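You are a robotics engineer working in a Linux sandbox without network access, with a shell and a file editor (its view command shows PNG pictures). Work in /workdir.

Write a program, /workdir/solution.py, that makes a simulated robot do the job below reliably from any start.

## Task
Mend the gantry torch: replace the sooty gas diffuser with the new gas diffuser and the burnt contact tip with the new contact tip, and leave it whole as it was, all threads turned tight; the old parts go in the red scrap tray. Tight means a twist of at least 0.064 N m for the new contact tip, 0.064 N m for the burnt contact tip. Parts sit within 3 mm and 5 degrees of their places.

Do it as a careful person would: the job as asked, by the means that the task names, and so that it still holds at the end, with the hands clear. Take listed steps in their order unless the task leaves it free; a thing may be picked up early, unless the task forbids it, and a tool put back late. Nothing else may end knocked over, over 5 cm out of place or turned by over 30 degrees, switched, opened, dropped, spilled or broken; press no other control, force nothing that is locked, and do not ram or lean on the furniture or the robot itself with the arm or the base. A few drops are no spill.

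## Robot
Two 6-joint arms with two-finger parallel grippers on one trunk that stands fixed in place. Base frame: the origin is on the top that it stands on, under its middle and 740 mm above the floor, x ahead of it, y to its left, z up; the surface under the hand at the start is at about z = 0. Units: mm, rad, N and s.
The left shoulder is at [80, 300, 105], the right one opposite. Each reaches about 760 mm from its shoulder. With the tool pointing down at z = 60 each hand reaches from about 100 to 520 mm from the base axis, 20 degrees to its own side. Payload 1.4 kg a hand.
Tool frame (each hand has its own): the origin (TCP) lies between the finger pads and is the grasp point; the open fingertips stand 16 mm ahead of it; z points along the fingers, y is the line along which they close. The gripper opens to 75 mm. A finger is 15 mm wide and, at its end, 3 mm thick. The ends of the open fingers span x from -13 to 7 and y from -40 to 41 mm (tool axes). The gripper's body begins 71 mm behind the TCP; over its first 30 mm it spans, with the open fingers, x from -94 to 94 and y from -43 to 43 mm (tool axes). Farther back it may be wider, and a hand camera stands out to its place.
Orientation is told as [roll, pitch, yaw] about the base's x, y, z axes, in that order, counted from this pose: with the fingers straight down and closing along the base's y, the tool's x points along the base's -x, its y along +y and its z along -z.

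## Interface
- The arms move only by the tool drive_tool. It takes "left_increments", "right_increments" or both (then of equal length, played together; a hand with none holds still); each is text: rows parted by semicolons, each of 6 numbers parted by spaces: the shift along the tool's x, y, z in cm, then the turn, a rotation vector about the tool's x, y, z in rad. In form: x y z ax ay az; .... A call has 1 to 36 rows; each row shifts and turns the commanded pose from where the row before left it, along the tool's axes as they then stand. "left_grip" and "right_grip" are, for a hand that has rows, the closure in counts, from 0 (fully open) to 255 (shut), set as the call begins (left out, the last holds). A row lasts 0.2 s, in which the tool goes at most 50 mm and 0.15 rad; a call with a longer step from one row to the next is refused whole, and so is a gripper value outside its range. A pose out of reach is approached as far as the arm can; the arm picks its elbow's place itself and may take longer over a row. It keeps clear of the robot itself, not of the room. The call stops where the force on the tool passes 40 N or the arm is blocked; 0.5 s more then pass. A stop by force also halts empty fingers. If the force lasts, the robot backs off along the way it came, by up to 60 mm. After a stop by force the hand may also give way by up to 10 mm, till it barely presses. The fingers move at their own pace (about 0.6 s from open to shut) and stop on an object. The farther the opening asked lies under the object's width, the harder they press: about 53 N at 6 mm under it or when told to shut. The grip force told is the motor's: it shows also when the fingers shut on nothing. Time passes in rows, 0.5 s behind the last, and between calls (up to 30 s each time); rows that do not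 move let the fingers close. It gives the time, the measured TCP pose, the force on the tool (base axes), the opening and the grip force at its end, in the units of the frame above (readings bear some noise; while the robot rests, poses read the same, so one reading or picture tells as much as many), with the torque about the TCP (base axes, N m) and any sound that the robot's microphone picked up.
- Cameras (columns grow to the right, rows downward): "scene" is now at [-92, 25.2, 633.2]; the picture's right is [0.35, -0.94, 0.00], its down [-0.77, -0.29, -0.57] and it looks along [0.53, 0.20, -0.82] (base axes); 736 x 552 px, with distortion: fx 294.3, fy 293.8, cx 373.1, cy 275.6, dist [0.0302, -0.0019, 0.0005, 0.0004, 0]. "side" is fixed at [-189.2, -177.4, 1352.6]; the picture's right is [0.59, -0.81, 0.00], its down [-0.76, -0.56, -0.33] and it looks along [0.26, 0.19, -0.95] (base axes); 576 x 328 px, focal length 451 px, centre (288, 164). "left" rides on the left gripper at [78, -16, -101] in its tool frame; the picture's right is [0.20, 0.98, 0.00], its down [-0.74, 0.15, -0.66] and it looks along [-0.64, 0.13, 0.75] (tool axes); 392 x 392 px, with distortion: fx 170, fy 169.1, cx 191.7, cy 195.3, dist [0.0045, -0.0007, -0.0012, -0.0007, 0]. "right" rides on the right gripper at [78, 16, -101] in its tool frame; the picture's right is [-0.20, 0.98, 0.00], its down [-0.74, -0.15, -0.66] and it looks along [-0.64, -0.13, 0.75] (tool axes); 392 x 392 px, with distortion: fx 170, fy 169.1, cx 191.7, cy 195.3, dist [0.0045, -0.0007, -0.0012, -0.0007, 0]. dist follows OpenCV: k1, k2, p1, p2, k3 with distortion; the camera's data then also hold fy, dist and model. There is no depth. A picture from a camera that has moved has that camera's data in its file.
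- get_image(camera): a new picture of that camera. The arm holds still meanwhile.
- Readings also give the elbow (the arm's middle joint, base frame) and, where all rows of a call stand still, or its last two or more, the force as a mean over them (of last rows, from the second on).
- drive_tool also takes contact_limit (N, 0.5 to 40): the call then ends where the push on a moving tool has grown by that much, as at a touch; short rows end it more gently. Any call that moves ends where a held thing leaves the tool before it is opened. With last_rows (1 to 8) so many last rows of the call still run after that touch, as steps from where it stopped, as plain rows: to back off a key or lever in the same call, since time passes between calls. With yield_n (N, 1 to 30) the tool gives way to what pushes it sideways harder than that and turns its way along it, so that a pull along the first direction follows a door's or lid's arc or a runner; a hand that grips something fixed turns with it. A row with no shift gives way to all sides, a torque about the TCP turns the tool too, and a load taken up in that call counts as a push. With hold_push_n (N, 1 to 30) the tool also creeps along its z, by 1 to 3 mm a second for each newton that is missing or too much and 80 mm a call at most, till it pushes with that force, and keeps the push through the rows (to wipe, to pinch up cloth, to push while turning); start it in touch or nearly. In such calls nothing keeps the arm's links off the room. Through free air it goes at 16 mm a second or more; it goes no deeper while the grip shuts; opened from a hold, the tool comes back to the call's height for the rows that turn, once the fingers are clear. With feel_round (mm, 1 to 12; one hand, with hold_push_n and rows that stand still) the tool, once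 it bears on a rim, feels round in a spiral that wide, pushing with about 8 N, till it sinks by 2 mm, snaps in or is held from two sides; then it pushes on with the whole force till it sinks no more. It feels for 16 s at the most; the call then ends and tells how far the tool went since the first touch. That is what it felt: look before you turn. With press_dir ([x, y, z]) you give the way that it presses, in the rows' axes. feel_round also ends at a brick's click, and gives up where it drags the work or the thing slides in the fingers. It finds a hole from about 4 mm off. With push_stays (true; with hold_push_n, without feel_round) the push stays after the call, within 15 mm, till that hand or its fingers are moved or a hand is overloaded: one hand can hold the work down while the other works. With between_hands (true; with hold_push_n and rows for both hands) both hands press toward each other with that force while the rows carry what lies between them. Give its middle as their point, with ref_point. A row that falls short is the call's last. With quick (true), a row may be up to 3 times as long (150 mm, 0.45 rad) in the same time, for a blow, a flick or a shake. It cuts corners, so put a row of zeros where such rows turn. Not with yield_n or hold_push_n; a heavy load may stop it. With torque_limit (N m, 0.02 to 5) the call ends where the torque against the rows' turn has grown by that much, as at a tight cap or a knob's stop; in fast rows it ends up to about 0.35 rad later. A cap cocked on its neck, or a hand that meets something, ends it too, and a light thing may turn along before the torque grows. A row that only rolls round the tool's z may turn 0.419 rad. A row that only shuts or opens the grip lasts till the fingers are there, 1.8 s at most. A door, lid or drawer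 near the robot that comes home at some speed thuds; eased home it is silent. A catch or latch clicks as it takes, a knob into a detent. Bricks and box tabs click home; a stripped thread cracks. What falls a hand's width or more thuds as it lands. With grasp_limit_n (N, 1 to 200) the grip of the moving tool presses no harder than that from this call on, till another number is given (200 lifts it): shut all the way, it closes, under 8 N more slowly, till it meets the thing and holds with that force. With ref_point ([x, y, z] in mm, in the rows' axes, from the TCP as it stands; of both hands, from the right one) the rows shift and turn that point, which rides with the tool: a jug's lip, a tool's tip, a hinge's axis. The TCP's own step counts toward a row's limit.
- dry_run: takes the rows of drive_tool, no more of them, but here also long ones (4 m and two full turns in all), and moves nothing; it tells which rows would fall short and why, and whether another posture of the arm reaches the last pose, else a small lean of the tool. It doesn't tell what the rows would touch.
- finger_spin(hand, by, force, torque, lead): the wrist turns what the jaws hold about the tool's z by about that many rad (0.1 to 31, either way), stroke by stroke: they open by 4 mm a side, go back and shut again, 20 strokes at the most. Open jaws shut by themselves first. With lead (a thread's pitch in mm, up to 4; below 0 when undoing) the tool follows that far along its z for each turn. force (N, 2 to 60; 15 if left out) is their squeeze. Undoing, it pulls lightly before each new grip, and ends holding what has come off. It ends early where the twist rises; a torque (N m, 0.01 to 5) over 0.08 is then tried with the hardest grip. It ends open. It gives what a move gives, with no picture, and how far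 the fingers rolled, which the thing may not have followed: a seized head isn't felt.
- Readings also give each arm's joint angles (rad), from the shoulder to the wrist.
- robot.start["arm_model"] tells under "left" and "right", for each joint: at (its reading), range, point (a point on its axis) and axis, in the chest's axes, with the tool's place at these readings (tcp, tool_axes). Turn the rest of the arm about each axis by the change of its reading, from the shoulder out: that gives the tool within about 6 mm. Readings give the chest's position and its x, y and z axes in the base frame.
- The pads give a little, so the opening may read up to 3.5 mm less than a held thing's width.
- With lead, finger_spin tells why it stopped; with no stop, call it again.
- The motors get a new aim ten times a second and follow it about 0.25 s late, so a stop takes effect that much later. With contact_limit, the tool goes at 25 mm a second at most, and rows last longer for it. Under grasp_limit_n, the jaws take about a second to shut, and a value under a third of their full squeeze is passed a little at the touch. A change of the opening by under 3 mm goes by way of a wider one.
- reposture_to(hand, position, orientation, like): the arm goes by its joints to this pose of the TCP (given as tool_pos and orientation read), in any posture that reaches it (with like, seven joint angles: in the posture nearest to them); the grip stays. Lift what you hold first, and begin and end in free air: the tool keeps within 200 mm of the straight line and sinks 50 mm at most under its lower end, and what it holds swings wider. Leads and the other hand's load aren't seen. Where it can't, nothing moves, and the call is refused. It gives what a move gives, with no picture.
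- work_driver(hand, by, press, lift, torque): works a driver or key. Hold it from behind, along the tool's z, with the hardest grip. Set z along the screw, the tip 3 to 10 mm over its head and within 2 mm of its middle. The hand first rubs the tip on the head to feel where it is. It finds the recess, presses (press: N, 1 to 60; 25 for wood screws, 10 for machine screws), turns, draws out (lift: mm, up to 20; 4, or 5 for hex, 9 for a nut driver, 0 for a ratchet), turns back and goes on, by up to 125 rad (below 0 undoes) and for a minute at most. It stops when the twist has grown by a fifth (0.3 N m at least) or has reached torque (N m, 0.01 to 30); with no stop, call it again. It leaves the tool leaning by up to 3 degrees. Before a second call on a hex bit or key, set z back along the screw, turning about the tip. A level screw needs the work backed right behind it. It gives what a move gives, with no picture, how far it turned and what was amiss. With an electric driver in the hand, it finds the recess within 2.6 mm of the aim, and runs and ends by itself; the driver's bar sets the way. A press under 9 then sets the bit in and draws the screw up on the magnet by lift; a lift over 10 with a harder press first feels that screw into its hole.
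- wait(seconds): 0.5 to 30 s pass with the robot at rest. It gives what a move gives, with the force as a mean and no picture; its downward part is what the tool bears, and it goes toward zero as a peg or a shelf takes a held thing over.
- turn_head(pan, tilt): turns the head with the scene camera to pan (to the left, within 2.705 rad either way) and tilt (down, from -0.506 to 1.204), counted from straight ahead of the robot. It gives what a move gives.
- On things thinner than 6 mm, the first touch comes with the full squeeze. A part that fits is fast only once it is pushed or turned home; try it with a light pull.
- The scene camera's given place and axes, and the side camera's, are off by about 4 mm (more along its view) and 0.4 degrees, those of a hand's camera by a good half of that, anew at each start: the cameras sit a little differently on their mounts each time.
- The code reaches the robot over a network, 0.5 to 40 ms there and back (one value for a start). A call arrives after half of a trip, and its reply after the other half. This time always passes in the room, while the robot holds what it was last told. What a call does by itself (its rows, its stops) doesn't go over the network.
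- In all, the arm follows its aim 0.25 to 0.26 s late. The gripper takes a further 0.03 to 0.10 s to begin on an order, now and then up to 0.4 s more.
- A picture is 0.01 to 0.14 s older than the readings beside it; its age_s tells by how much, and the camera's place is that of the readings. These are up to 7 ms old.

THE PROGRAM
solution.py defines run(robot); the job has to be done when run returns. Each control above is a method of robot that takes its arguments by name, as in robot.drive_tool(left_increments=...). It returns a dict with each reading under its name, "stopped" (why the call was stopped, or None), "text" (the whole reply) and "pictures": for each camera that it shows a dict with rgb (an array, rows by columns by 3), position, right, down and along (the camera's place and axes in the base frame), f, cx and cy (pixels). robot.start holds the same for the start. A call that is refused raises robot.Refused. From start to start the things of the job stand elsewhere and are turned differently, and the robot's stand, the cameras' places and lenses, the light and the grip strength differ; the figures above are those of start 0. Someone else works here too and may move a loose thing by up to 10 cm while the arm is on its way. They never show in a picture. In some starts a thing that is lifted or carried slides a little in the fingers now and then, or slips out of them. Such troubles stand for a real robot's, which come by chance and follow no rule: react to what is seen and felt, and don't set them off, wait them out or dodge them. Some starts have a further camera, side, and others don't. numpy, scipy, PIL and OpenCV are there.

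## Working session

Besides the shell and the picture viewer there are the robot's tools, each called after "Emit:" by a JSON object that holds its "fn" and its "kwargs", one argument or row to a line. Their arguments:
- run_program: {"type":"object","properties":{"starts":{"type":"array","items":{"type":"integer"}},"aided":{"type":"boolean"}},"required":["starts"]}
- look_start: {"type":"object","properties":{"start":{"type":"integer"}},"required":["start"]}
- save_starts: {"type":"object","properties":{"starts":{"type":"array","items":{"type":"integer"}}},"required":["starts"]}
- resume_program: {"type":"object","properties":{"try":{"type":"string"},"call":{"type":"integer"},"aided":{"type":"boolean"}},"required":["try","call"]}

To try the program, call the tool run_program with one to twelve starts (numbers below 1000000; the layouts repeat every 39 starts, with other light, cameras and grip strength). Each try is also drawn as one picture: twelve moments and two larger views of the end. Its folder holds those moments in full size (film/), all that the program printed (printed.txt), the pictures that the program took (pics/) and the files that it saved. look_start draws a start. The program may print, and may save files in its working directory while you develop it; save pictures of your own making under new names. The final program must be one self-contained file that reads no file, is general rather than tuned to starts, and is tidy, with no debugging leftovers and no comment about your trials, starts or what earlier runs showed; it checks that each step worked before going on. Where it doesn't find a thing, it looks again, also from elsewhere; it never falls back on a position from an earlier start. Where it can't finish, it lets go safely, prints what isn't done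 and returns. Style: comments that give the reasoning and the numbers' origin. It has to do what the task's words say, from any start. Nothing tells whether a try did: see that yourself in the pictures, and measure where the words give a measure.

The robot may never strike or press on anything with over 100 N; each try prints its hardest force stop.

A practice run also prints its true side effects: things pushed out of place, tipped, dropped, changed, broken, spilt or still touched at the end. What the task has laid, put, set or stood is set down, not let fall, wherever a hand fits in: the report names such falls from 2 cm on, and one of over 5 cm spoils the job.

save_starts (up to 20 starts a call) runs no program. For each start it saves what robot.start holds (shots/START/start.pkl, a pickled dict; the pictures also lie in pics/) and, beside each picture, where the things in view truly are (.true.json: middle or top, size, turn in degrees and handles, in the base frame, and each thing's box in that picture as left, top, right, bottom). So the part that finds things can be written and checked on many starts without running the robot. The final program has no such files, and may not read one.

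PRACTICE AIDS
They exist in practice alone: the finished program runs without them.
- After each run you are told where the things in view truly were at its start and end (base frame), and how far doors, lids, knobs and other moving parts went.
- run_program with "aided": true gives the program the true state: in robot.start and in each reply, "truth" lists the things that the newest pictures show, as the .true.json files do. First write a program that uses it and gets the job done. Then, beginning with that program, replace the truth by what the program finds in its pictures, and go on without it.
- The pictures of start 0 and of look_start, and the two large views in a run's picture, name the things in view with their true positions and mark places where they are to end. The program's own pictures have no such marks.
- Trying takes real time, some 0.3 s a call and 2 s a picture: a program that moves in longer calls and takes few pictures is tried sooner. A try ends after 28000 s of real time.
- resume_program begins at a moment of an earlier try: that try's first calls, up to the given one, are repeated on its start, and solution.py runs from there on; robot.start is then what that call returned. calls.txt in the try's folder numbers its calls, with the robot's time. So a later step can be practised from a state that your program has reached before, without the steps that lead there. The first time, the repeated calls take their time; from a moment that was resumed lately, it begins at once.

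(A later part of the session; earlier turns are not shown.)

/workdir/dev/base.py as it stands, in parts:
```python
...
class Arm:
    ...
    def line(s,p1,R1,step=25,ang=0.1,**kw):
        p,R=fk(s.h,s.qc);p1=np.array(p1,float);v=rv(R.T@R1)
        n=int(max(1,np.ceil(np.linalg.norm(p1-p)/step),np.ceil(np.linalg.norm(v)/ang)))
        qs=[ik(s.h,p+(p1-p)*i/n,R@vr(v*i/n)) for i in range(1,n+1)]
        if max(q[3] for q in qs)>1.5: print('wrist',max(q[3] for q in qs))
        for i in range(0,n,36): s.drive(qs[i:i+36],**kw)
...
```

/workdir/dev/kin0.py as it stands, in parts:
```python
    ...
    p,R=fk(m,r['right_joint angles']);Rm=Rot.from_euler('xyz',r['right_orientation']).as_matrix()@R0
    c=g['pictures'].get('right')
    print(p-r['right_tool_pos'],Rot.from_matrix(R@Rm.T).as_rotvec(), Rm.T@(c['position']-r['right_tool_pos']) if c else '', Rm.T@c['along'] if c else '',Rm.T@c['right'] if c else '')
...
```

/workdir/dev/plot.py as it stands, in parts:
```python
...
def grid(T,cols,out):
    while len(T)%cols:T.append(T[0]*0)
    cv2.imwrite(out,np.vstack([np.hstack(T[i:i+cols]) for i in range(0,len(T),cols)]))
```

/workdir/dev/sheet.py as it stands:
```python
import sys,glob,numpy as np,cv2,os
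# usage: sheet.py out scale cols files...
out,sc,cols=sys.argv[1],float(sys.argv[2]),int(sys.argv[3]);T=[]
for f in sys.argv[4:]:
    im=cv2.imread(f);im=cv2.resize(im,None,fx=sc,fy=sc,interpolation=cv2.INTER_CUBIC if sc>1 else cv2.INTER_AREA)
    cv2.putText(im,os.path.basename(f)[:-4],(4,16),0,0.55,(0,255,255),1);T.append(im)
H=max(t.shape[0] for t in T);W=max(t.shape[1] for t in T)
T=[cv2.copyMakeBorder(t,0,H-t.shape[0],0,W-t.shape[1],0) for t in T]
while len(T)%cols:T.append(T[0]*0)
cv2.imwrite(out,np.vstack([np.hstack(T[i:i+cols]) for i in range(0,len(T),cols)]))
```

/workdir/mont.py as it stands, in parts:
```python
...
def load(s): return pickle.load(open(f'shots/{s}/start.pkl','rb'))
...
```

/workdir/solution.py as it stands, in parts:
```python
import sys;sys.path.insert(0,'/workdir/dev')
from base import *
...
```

Emit:
{"fn": "run_program", "kwargs": {
  "starts": [9],
  "aided": true
}}

```text
start 9: the program ran to its end; ended at 202 s after 230 calls; force stops 0; side effects: none; picture: runs/006_start9/film.png
truly, at the start (base frame, mm): new gas diffuser middle [112.0, -119.0, 10.0], turned -53.0 degrees; new contact tip middle [290.0, -189.0, 23.0], turned -83.0 degrees; long copper nozzle middle [280.0, -40.0, 103.0], turned -90.0 degrees; burnt contact tip middle [280.0, -40.0, 117.0], turned -90.0 degrees; scrap top [270.0, 260.0, 4.0], turned -90.0 degrees; red scrap tray middle [270.0, 260.0, 16.0], turned -90.0 degrees; leaflet middle [512.0, 71.0, 133.0], turned -75.0 degrees
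truly, at the end (base frame, mm): new gas diffuser middle [112.0, -119.0, 10.0], turned -53.0 degrees; new contact tip middle [290.0, -189.0, 23.0], turned -83.0 degrees; long copper nozzle middle [184.0, -165.0, 38.0], turned -92.0 degrees; sooty gas diffuser middle [280.0, -40.0, 89.0], turned -100.0 degrees; burnt contact tip middle [280.0, -40.0, 117.0], turned -90.0 degrees; scrap top [270.0, 260.0, 4.0], turned -90.0 degrees; red scrap tray middle [270.0, 260.0, 16.0], turned -90.0 degrees; leaflet middle [512.0, 71.0, 133.0], turned -75.0 degrees
orientation: [0.043, -0.255, 0.868]
right_ft_force: [-1.5, 1.0, 0.4]
right_ft_torque: [0.0, 0.07, -0.01]
right_grip_width: 27.0
right_grip_force: 52.6
right_joint angles: [0.866, -0.368, 0.0, 2.426, 0.829, 1.525, -0.002]
right_elbow: [9.1, -360.9, 350.8]
right joints allow a turn about the tool's z of: [2.269, 0.0]
chest position: [0.0, -0.1, 104.9]
chest axes: [[1.0, 0.0, 0.0], [0.0, 1.0, 0.0], [0.0, 0.0, 1.0]]
head pan, tilt: [0.14, 0.979]
[('long copp', [188.0, -162.0, 43.0], 8), ('sooty gas', [280.0, -40.0, 89.0], 0), ('burnt con', [280.0, -40.0, 117.0], 0)]
[('long copp', [184.0, -165.0, 38.0], 0), ('sooty gas', [280.0, -40.0, 89.0], 0), ('burnt con', [280.0, -40.0, 117.0], 0)]
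[280. -40. 165.] [  4.9    -0.1    -4.4     2.337 -15.766 -12.314] [6.59, 2.75, 3.05, 4.48, 5.83, 2.9]
[('long copp', [184.0, -165.0, 38.0], 0), ('sooty gas', [280.0, -40.0, 89.0], 0), ('burnt con', [280.0, -40.0, 117.0], 0)]
[280. -40. 165.] [  1.8    -0.8    -2.4    -3.189 -17.039  17.877] [3.1, 2.96, 2.67, 2.03, 3.47, 3.29]
[('long copp', [184.0, -165.0, 38.0], 0), ('sooty gas', [280.0, -40.0, 89.0], 0), ('burnt con', [280.0, -40.0, 117.0], 0)]
[280. -40. 165.] [  2.1    -1.5    -2.2     0.881 -13.491 -29.15 ] [3.39, 1.48, 5.4, 4.28, 4.0, 2.61]
[('long copp', [184.0, -165.0, 38.0], 0), ('sooty gas', [280.0, -40.0, 89.0], 0), ('burnt con', [280.0, -40.0, 117.0], 0)]
[280. -40. 150.] [ -0.6    -3.     -5.2   -17.848  -4.35    7.016] [6.03, 4.42, 3.52, 1.14, 5.19, 3.96]
[('long copp', [184.0, -165.0, 38.0], 0), ('sooty gas', [280.0, -40.0, 89.0], 0), ('burnt con', [280.0, -40.0, 117.0], 0)]
[280. -40. 115.] [ -6.1    -5.    -10.    -35.813  22.64    1.698] [12.74, 7.8, 6.17, 4.61, 1.36, 3.24]
[('long copp', [184.0, -165.0, 38.0], 0), ('sooty gas', [280.0, -40.0, 89.0], 0), ('burnt con', [280.0, -40.0, 117.0], 0)]
[280. -40. 150.] [  5.5     3.9    -1.3    17.353 -33.73   -4.488] [6.87, 6.35, 2.75, 2.97, 6.83, 6.3]
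[('long copp', [184.0, -165.0, 38.0], 0), ('sooty gas', [280.0, -40.0, 89.0], 0), ('burnt con', [280.0, -40.0, 117.0], 0)]
[280. -40. 130.] [  2.7     0.3    -3.1    18.006  -3.574 -14.928] [4.12, 2.37, 4.39, 7.2, 6.87, 1.25]
[('long copp', [184.0, -165.0, 38.0], 0), ('sooty gas', [280.0, -40.0, 89.0], 0), ('burnt con', [280.0, -40.0, 117.0], 0)]
[280. -40. 130.] [ -1.     -0.9    -6.5   -12.259   4.441 -20.038] [6.64, 2.18, 1.5, 3.42, 5.83, 3.0]
[('long copp', [184.0, -165.0, 38.0], 0), ('sooty gas', [280.0, -40.0, 89.0], 0), ('burnt con', [280.0, -40.0, 117.0], 0)]
```

```bash
cd /workdir; head -n 75 runs/006_start9/printed.txt | grep -v '^left_\|^chest\|^head' | cut -c1-260;  python3 dev/sheet.py pics/s.png 1 5 $(ls runs/006_start9/pics/*_{left,right}.png | tail -n +3)
```

```text
[250. 130. 160.] [-1.2   -0.1   -1.     7.934 11.535 -5.   ] [1.57, 1.33, 2.35, 1.61, 3.01, 1.96]
[260.  70. 170.] [-1.4   -2.    -2.7   -1.435 -1.393 -1.   ] [3.64, 1.64, 2.01, 0.91, 1.32, 0.94]
[260.  70. 170.] [  1.3    -0.7    -2.2     0.005   1.    -11.   ] [2.65, 1.71, 0.33]
[270.  40. 180.] [ 0.     3.    -3.6    9.106  0.645  7.38 ] [4.69, 4.5, 1.67, 1.7, 1.58, 1.18]
[240.  60. 110.] [ 1.8    0.    -0.7   -3.558  3.652 -1.997] [1.93, 0.79, 0.82, 0.44, 0.67, 0.81]
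[240.  60. 110.] [-1.5    0.2   -3.    10.166  6.756 10.035] [3.36, 1.69, 0.46, 0.92, 0.72, 0.51]
[240.  60. 110.] [  0.9     3.     -2.2    10.036   8.263 -12.03 ] [3.83, 1.7, 2.72, 0.73, 1.45, 0.79]
[ 240. -160.  160.] [ 2.1    3.1   -1.4    2.021  3.505 -3.207] [4.0, 2.39, 1.42, 1.16, 2.31, 1.02]
[280. -40. 185.] [-0.9    1.1   -0.1   -1.973 -0.799  7.315] [1.42, 0.62, 1.8, 0.78, 1.34, 0.73]
[280. -40. 185.] [-1.     0.8   -0.6   -7.281  2.508 26.613] [1.41, 1.07, 1.24, 1.0, 1.58, 0.79]
[280. -40. 185.] [  0.8    -0.4    -0.4    -1.835   2.041 -26.316] [0.98, 2.68, 1.2, 0.88, 1.0, 2.5]
[280. -40. 200.] [ -2.     -1.     -2.2   -19.938   8.796  26.107] [3.14, 2.97, 1.05, 1.44, 0.92, 1.88]
[250.   0. 200.] [-2.     4.4   -0.1   10.036 -8.263 24.   ] [4.83, 2.51, 1.8, 2.38, 2.28, 1.35]
[280. -40. 180.] [  2.     -0.4    -0.4    -1.198  -1.399 -15.779] [2.08, 1.83, 2.57, 1.53, 1.84, 0.93]
[280. -40. 140.] [ -5.     -3.5    -5.3   -31.351  26.422   1.   ] [8.08, 4.34, 2.55, 2.57, 0.7, 1.48]
[280. -40. 110.] [ -2.2    -1.6    -2.2   -10.696   9.033  -1.   ] [3.5, 1.67, 0.68, 1.0, 0.68, 0.57]
time: 113.2
right_tool_pos: [269.1, -31.9, 109.0]
right_orientation: [0.038, -0.395, 0.89]
right_ft_force: [-4.8, -0.6, 0.7]
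right_mean force: [-4.7, -1.42, -0.04]
right_ft_torque: [0.13, -0.03, 0.03]
right_grip_width: 27.0
right_grip_force: 52.8
right_joint angles: [0.89, 0.065, 0.0, 1.829, 0.853, 1.532, 0.0]
right_elbow: [83.1, -269.1, 367.4]
right joints allow a turn about the tool's z of: [2.094, -2.094]
[('long copp', [281.0, -40.0, 103.0], 1), ('burnt con', [280.0, -40.0, 117.0], 0)]
3 [ 0.3   -0.2   -1.9   -0.581 -0.717 -0.385] [-1.7, 2.5, -6.2] 27.0 [] [('long copp', [281.0, -40.0, 103.0], 1), ('burnt con', [280.0, -40.0, 117.0], 0)]
6 [-2.1    2.8   -4.6    6.389  3.142  6.703] [1.1, 0.1, -7.1] 27.0 [] [('long copp', [281.0, -40.0, 103.0], 1), ('burnt con', [280.0, -40.0, 117.0], 0)]
10 [ 0.     0.1   -8.8    1.162  1.434  0.77 ] [-2.7, -1.0, -11.4] 27.0 [] [('long copp', [281.0, -40.0, 103.0], 1), ('burnt con', [280.0, -40.0, 117.0], 0)]
15 [ -1.5     1.5   -13.3    -3.127   7.273   5.526] [-1.4, -1.4, -12.9] 27.0 [] [('long copp', [281.0, -40.0, 104.0], 1), ('burnt con', [280.0, -40.0, 117.0], 0)]
20 [  0.5     0.7   -10.4    -5.819   7.111  -2.239] [-2.6, -0.1, -8.6] 27.0 [] [('long copp', [281.0, -40.0, 112.0], 1), ('burnt con', [280.0, -40.0, 117.0], 0)]
30 [ 0.6   -0.8   -3.3   -9.115 10.983 -1.865] [-1.0, 0.8, -4.2] 27.0 ['heard: pop'] [('long copp', [281.0, -41.0, 129.0], 1), ('burnt con', [280.0, -40.0, 117.0], 0)]
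40 [ -1.1     0.5    -4.2   -10.501  10.87    2.756] [-0.2, -0.5, -5.8] 27.0 [] [('long copp', [281.0, -41.0, 138.0], 1), ('burnt con', [280.0, -40.0, 117.0], 0)]
55 [  0.8    -2.3    -1.    -10.283   4.793  -6.139] [-0.3, -0.6, -4.0] 27.0 [] [('long copp', [281.0, -43.0, 156.0], 1), ('burnt con', [280.0, -40.0, 117.0], 0)]
70 [ -1.3    -0.2    -3.5   -12.834  12.756   2.753] [-3.5, -5.1, -5.2] 27.0 [] [('long copp', [281.0, -43.0, 170.0], 1), ('burnt con', [280.0, -40.0, 117.0], 0)]
90 [  1.4    -3.4    -3.4   -19.021   8.315  -7.253] [-3.8, -3.0, -6.2] 27.0 [] [('long copp', [281.0, -43.0, 190.0], 1), ('burnt con', [280.0, -40.0, 117.0], 0)]
[('long copp', [281.0, -43.0, 190.0], 1), ('sooty gas', [280.0, -40.0, 89.0], 0), ('burnt con', [280.0, -40.0, 117.0], 0)]
[ 179.1 -141.9  199. ] [-4.8    0.9   -0.4   -1.122 12.855 -4.193] [4.9, 3.67, 1.41, 1.25, 2.57, 1.47]
!! None ["right hand out of reach, approached as far as the arm can: row 7 (row 7: the arm would meet the robot's body; short by 9.0 mm and 0.0 rad)"]
!! None ["right hand out of reach, approached as far as the arm can: row 1 (row 1: the arm would meet the robot's body; short by 3.0 mm and 0.035 rad)"]
[ 179.1 -141.9   59. ] [ -3.     -5.      3.6   -30.62   27.329  -4.268] [6.85, 2.5, 1.88, 1.81, 1.81, 1.72]
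[('long copp', [192.0, -153.0, 55.0], 1), ('sooty gas', [280.0, -40.0, 89.0], 0), ('burnt con', [280.0, -40.0, 117.0], 0)]
time: 143.0
right_tool_pos: [175.7, -152.2, 46.1]
right_orientation: [0.043, -0.255, 0.868]
right_ft_force: [-1.5, 1.0, 0.4]
right_ft_torque: [0.0, 0.07, -0.01]
right_grip_width: 27.0
right_grip_force: 52.6
right_joint angles: [0.866, -0.368, 0.0, 2.426, 0.829, 1.525, -0.002]
right_elbow: [9.1, -360.9, 350.8]
right joints allow a turn about the tool's z of: [2.269, 0.0]
```

View /workdir/pics/s.png

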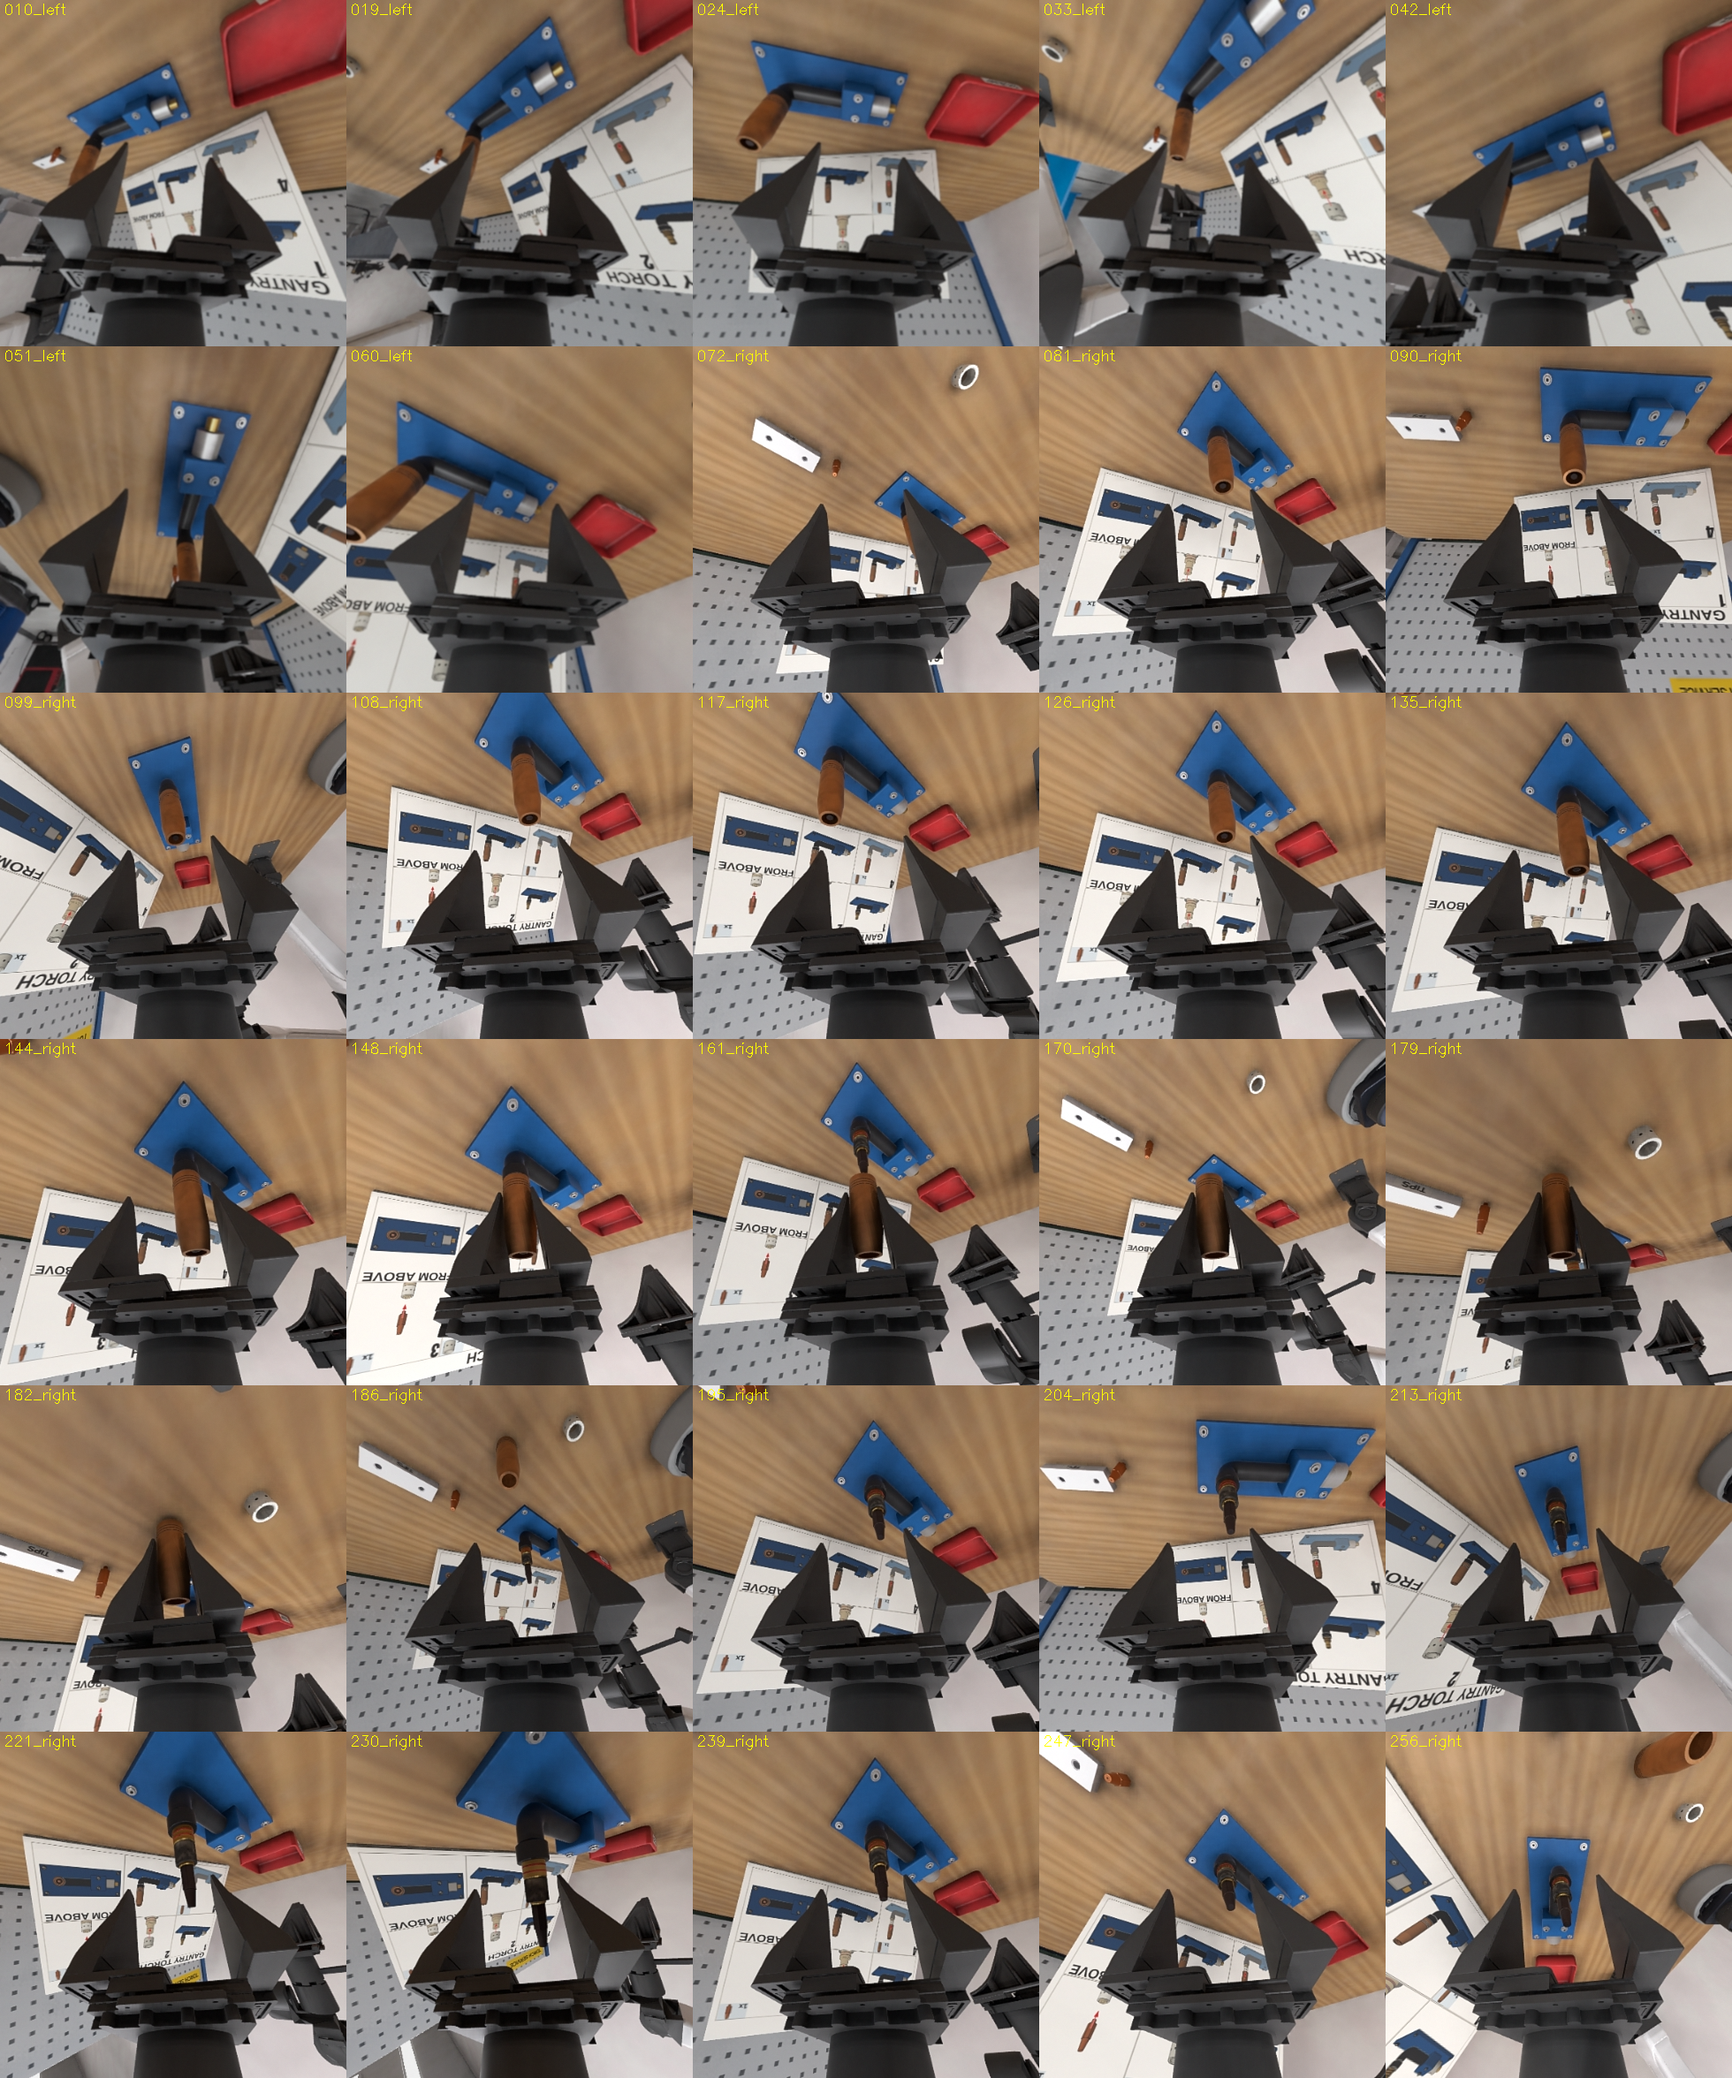

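```bash
cd /workdir; cat > dev/crop.py <<'E'
import sys,cv2,numpy as np
# crop.py out scale gamma file:x:y:w:h ...
out,sc,g=sys.argv[1],float(sys.argv[2]),float(sys.argv[3]);T=[]
for a in sys.argv[4:]:
    f,x,y,w,h=a.split(':');x,y,w,h=map(int,(x,y,w,h))
    im=cv2.imread(f)[y:y+h,x:x+w];im=(255*(im/255.)**g).astype(np.uint8)
    T.append(cv2.resize(im,None,fx=sc,fy=sc,interpolation=cv2.INTER_CUBIC))
H=max(t.shape[0] for t in T)
cv2.imwrite(out,np.hstack([cv2.copyMakeBorder(t,0,H-t.shape[0],0,4,0) for t in T]))
E
P=runs/006_start9/pics; python3 dev/crop.py pics/s.png 4 0.6 $P/230_right.png:160:60:100:200 $P/221_right.png:160:40:100:200 $P/179_right.png:80:100:240:150
```

```text
(no output)
```

View /workdir/pics/s.png

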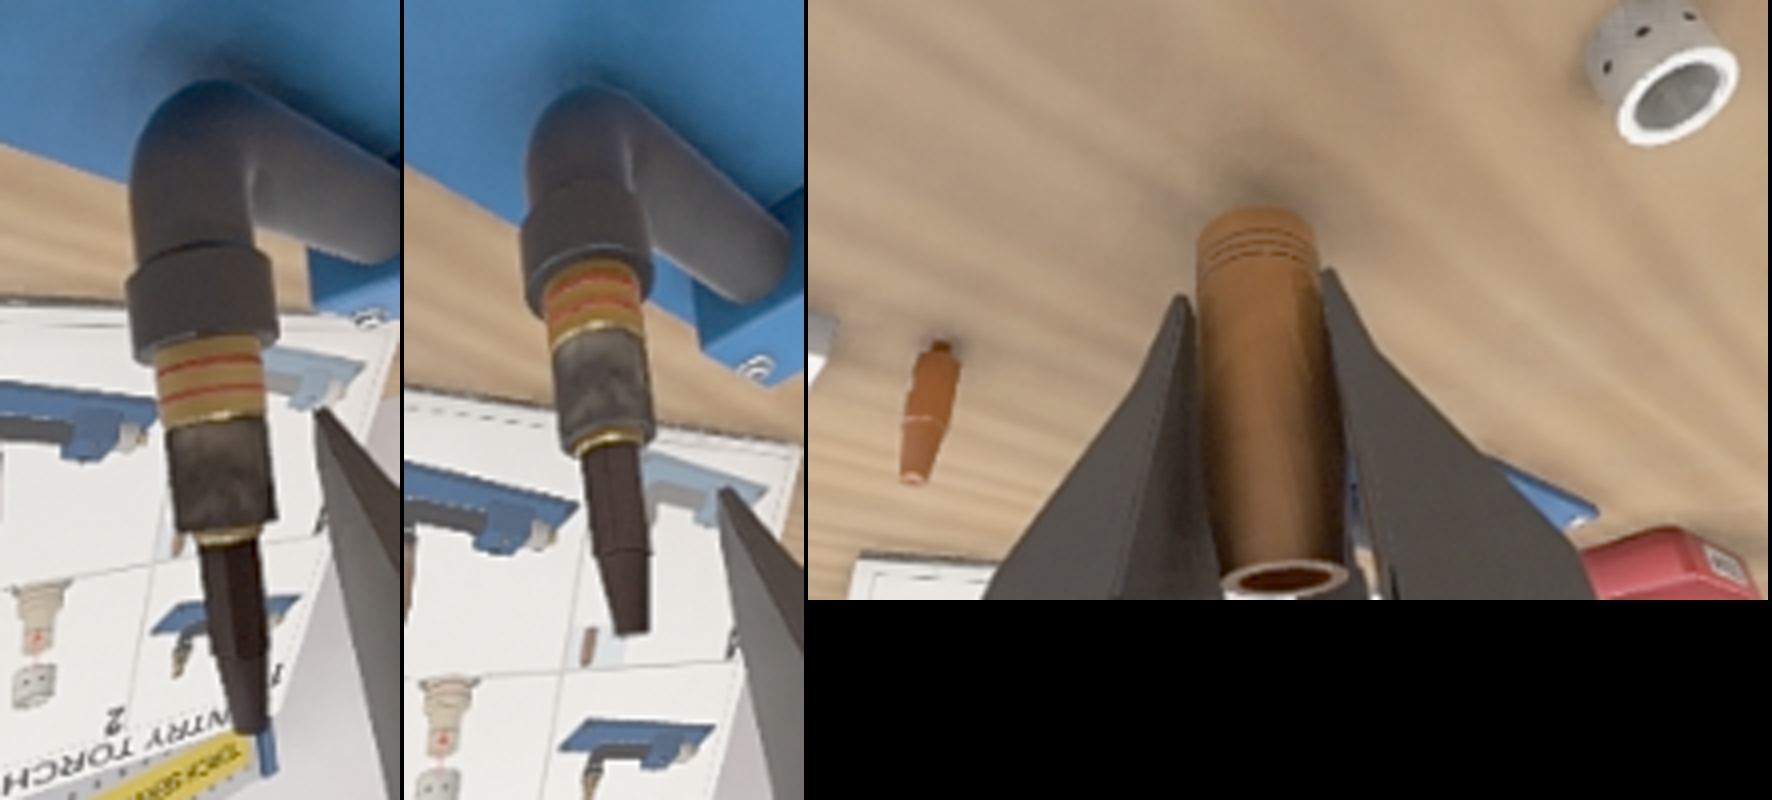

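```bash
cd /workdir; cat > dev/cam.py <<'E'
from base import *
import cv2,json,glob
def camR(c):
    M=np.array([c['right'],c['down'],c['along']],float).T
    u,_,v=np.linalg.svd(M);return u@v
def proj(c,P,pos=None,R=None):
    pos=c['position'] if pos is None else pos;R=camR(c) if R is None else R
    d=(np.asarray(P,float)-pos)@R;x=d[...,0]/d[...,2];y=d[...,1]/d[...,2]
    k1,k2,p1,p2,k3=c.get('dist',np.zeros(5));r=x*x+y*y;g=1+k1*r+k2*r*r+k3*r**3
    return np.stack([c['cx']+c['f']*(x*g+2*p1*x*y+p2*(r+2*x*x)),c['cy']+c.get('fy',c['f'])*(y*g+p1*(r+2*y*y)+2*p2*x*y)],-1)
def start(s): return pickle.load(open(f'/workdir/shots/{s}/start.pkl','rb'))
def truth(s):
    th={}
    for f in glob.glob(f'/workdir/shots/{s}/pics/*.true.json'):
        for t in json.load(open(f))['things']: th[t['name']]=t
    return th
E
python3 - <<'E'
import sys;sys.path.insert(0,'/workdir/dev')
from cam import *
out=[]
for z,(y0,y1) in ((8,(-60,220)),(44,(60,200)),(25,(-300,-160))):
    X,Y=np.meshgrid(np.arange(70,-70,-.25),np.arange(y1,y0,-.25),indexing='ij');acc=0
    for s in range(39):
        c=start(s)['pictures']['scene'];N=truth(s)['long copper nozzle']['centre']
        uv=proj(c,np.stack([X+N[0],Y+N[1],X*0+z],-1)).astype(np.float32)
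        acc=acc+cv2.remap(c['rgb'],uv[...,0],uv[...,1],cv2.INTER_CUBIC).astype(float)/39
    im=acc.astype(np.uint8)[...,::-1].copy()
    for x in range(-60,70,20): cv2.line(im,(0,(70-x)*4),(10,(70-x)*4),(0,255,255));cv2.putText(im,str(x),(12,(70-x)*4+4),0,.4,(0,255,255))
    for y in range(y0,y1,20): cv2.line(im,((y1-y)*4,0),((y1-y)*4,10),(0,255,255));cv2.putText(im,str(y),((y1-y)*4-10,22),0,.4,(0,255,255))
    out.append(im)
cv2.imwrite('/workdir/pics/s.png',np.vstack([out[0],np.hstack(out[1:])]))
E
```

```text
(no output)
```

View /workdir/pics/s.png

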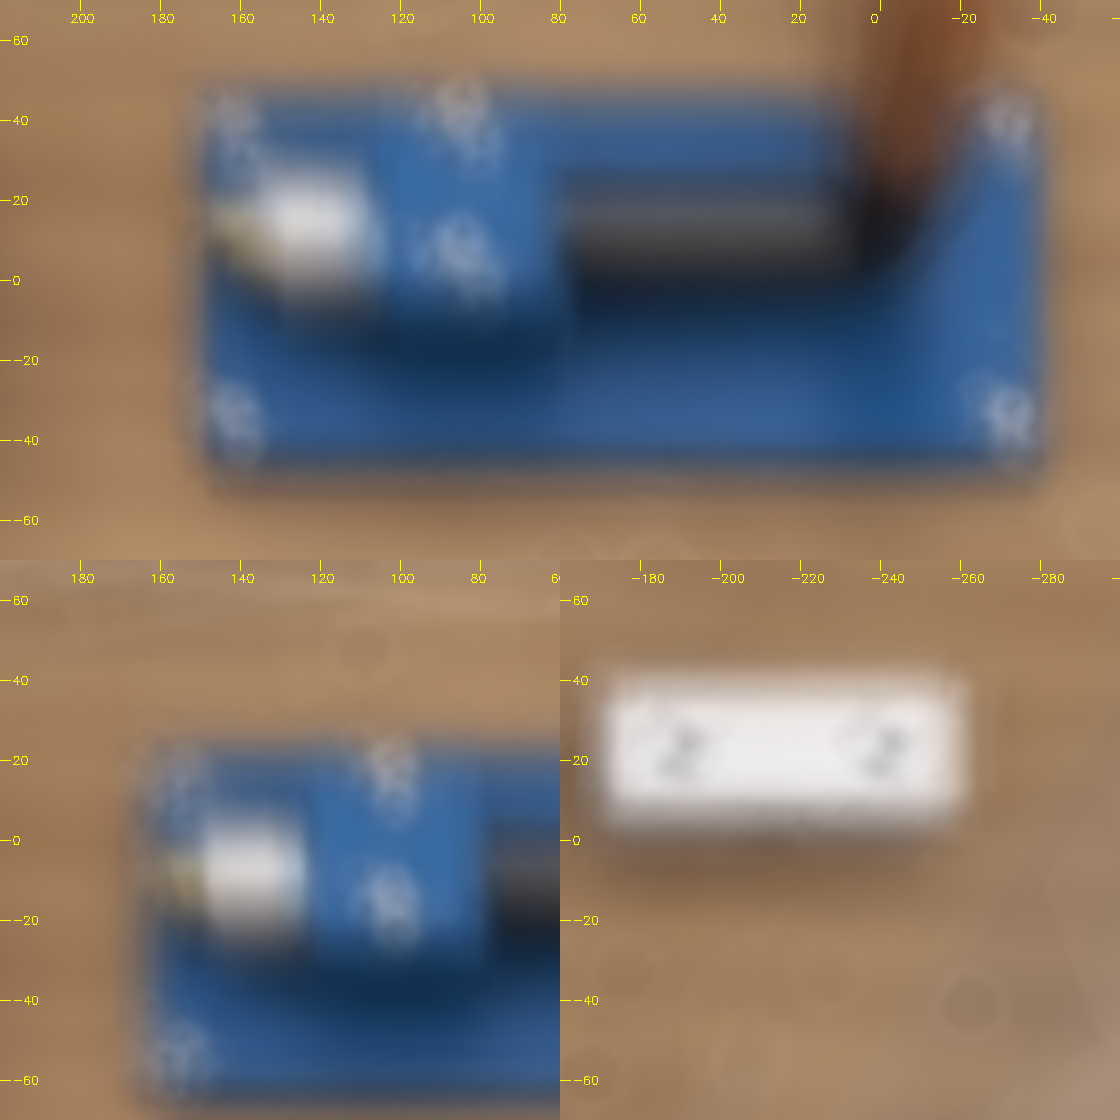

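```bash
cd /workdir; P=runs/006_start9/pics; python3 dev/crop.py pics/s.png 5 0.8 $P/051_left.png:170:50:130:170 $P/204_right.png:165:25:220:150
```

```text
(no output)
```

View /workdir/pics/s.png

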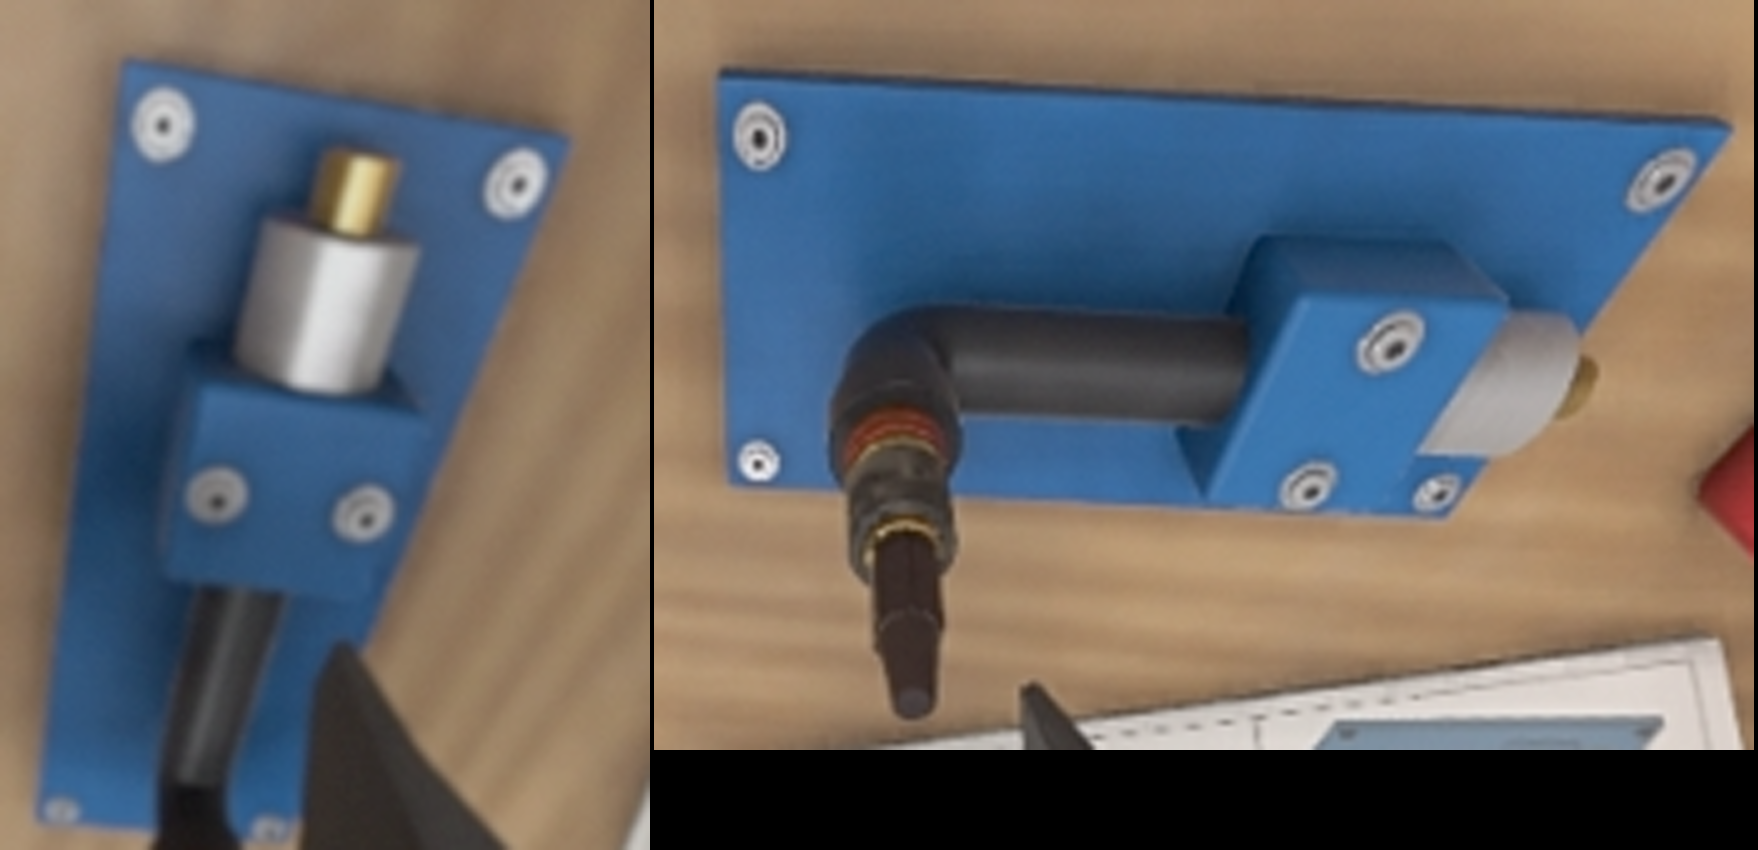

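```bash
cd /workdir; cat > dev/fit0.py <<'E'
from cam import *
from scipy.ndimage import map_coordinates,gaussian_filter
from scipy.optimize import least_squares
G0=dict(x=45.,y0=-40.,y1=170.,zt=8.,sx=36.,sy0=-31.,sy1=161.,wr=6.,wz=9.,bx=16.,by=102.,bz=45.,br=6.,e=0.)
def model(eye,g,spec=None):
    """points, outward dirs; spec fixed at first call"""
    if spec is None:
        spec=[]
        for k,(n,ax,val) in enumerate([((1,0),0,g['x']),((-1,0),0,-g['x']),((0,1),1,g['y1']),((0,-1),1,g['y0'])]):
            near=(eye[ax]-val)*n[ax]>0
            for t in np.linspace(.02,.98,50 if ax==0 else 24): spec.append((k,t,0 if near else 1))
        for k in range(6):
            for t in np.arange(12)*np.pi/6: spec.append((4+k,t,0))
    S=np.array(spec);k=S[:,0].astype(int);t=S[:,1];P=np.zeros((len(S),3));T=P.copy();N=P.copy()
    for j in range(4):
        m=k==j;s=1 if j%2==0 else -1
        if j<2: P[m,0]=s*g['x'];P[m,1]=g['y0']+t[m]*(g['y1']-g['y0']);T[m,1]=1;N[m,0]=s
        else: P[m,1]=g['y1'] if s>0 else g['y0'];P[m,0]=(2*t[m]-1)*g['x'];T[m,0]=1;N[m,1]=s
        P[m,2]=S[m,2]*g['zt']
    C=[(a*g['sx'],y,g['wz'],g['wr']) for a in(1,-1) for y in(g['sy0'],g['sy1'])]+[(a*g['bx'],g['by'],g['bz'],g['br']) for a in(1,-1)]
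    for j,c in enumerate(C):
        m=k==4+j;u=np.c_[np.cos(t[m]),np.sin(t[m]),0*t[m]];P[m]=c[:3]+c[3]*u;N[m]=-u;T[m]=np.c_[-u[:,1],u[:,0],u[:,2]]
    return P,T,N,spec
def samp(im,uv): return np.stack([map_coordinates(im[...,i],[uv[...,1],uv[...,0]],order=1,mode='nearest') for i in range(3)],-1)
def measure(c,im,pos,R,g,w):
    P,T,N,spec=model(pos,g);u=proj(c,P,pos,R);t=proj(c,P+.1*T,pos,R)-u;n=np.c_[t[:,1],-t[:,0]];n/=np.linalg.norm(n,axis=1)[:,None]
    n*=np.sign(np.sum(n*(proj(c,P+.1*N,pos,R)-u),1))[:,None]
    s=np.arange(-w-1,w+1.01,.25);pr=samp(im,u[:,None]+s[None,:,None]*n[:,None])[...,0]
    gr=pr[:,8:]-pr[:,:-8];s=s[4:-4];i=np.clip(np.argmax(gr*np.exp(-.5*(s/w)**2),1),0,len(s)-1);ar=np.arange(len(P))
    wt=np.maximum(gr-.5*gr[ar,i][:,None],0)*(np.abs(s[None]-s[i][:,None])<1.6);d=(wt*s).sum(1)/(wt.sum(1)+1e-9)
    m=u+d[:,None]*n;ci=samp(im,m-2*n);co=samp(im,m+2*n)
    ok=(ci[:,2]>ci[:,0]*1.25+6)&(gr[ar,i]>20)&(co[:,0]>co[:,2]*.8)&(m.min(1)>3)&(m[:,0]<im.shape[1]-4)&(m[:,1]<im.shape[0]-4)&(np.abs(d)<w-.3)&((P-pos)@R[:,2]>20)
    return [sp for sp,o in zip(spec,ok) if o],m[ok],n[ok]
def res(c,M,pos,R,g):
    P=model(pos,g,M[0])[0];return np.sum((proj(c,P,pos,R)-M[1])*M[2],1)+g['e']*np.where(np.array(M[0])[:,0]<4,1,1)
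def coarse(c,im,pos,R):
    blue=((im[...,2]>im[...,0]*1.4+10)&(im[...,2]>60)).astype(np.float32)
    pts=np.array([(x,y,z) for x in(-45,45) for y in(-40,170) for z in(0,8)],float);uv=proj(c,pts,pos,R)
    t=np.zeros(blue.shape,np.uint8);cv2.fillConvexPoly(t,cv2.convexHull(uv.astype(np.int32)),1)
    ring=cv2.dilate(t,np.ones((13,13)))-t;K=45
    sc=cv2.matchTemplate(cv2.copyMakeBorder(blue,K,K,K,K,0),t.astype(np.float32)-1.5*ring,cv2.TM_CCORR)
    dy,dx=np.array(np.unravel_index(sc.argmax(),sc.shape))-K
    ctr=np.array([0,40,8.]);a=(ctr-pos)@R;b=a/a[2]+[dx/c['f'],dy/c['f'],0];a/=np.linalg.norm(a);b/=np.linalg.norm(b)
    return R@vr(np.cross(b,a))
def fit(c,pos,R,g=G0,init=True):
    im=c['rgb'].astype(float);p0,Rr=pos.copy(),R.copy()
    if init:R=coarse(c,im,pos,R)
    for w in (10,8,6,4,3,2.5) if init else (3,2.5):
        M=measure(c,im,pos,R,g,w)
        f=lambda x:np.r_[res(c,M,pos+x[:3],vr(x[3:]/300)@R,g),(pos+x[:3]-p0)/15*w/3,rv(vr(x[3:]/300)@R@Rr.T)/.06*w/3]
        x=least_squares(f,np.zeros(6),loss='cauchy',f_scale=w/5).x;pos=pos+x[:3];R=vr(x[3:]/300)@R
    return pos,R,M
def draw(c,pos,R,M,g=G0,sc=2):
    im=cv2.resize(c['rgb'][...,::-1],None,fx=sc,fy=sc,interpolation=cv2.INTER_CUBIC).copy()
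    for u in proj(c,model(pos,g)[0],pos,R):
        if np.abs(u).max()<2000:cv2.circle(im,tuple(((u+.5)*sc-.5).round().astype(int)),1,(0,0,255),-1)
    for u in M[1]:cv2.circle(im,tuple(((u+.5)*sc-.5).round().astype(int)),1,(0,255,0),-1)
    return im
if __name__=='__main__':
    from plot import grid
    L=[l for l in pickle.load(open('/workdir/runs/006_start9/log.pkl','rb')) if l['cam']!='scene'];N=np.array([280,-40,0]);T=[]
    for l in L:
        c=l['pic'];pos,R,M=fit(c,c['position']-N,camR(c));r=res(c,M,pos,R,G0);l['fit']=(pos,R,M)
        print(l['h'],len(r),np.median(np.abs(r)).round(2),pos+N-c['position'],np.degrees(rv(R@camR(c).T)));T.append(draw(c,pos,R,M)[:500:1,200:700])
    grid(T[:24:2],4,'/workdir/pics/s.png');pickle.dump(L,open('/workdir/dev/L6.pkl','wb'))
E
cd dev; python3 fit0.py
```

```text
Traceback (most recent call last):
  File "/workdir/dev/fit0.py", line 63, in <module>
    c=l['pic'];pos,R,M=fit(c,c['position']-N,camR(c));r=res(c,M,pos,R,G0);l['fit']=(pos,R,M)
                       ~~~^^^^^^^^^^^^^^^^^^^^^^^^^^^
  File "/workdir/dev/fit0.py", line 47, in fit
    if init:R=coarse(c,im,pos,R)
              ~~~~~~^^^^^^^^^^^^
  File "/workdir/dev/fit0.py", line 41, in coarse
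    sc=cv2.matchTemplate(cv2.copyMakeBorder(blue,K,K,K,K,0),t.astype(np.float32)-1.5*ring,cv2.TM_CCORR)
cv2.error: OpenCV(4.12.0) /io/opencv/modules/imgproc/src/templmatch.cpp:1168: error: (-215:Assertion failed) (depth == CV_8U || depth == CV_32F) && type == _templ.type() && _img.dims() <= 2 in function 'matchTemplate'
```

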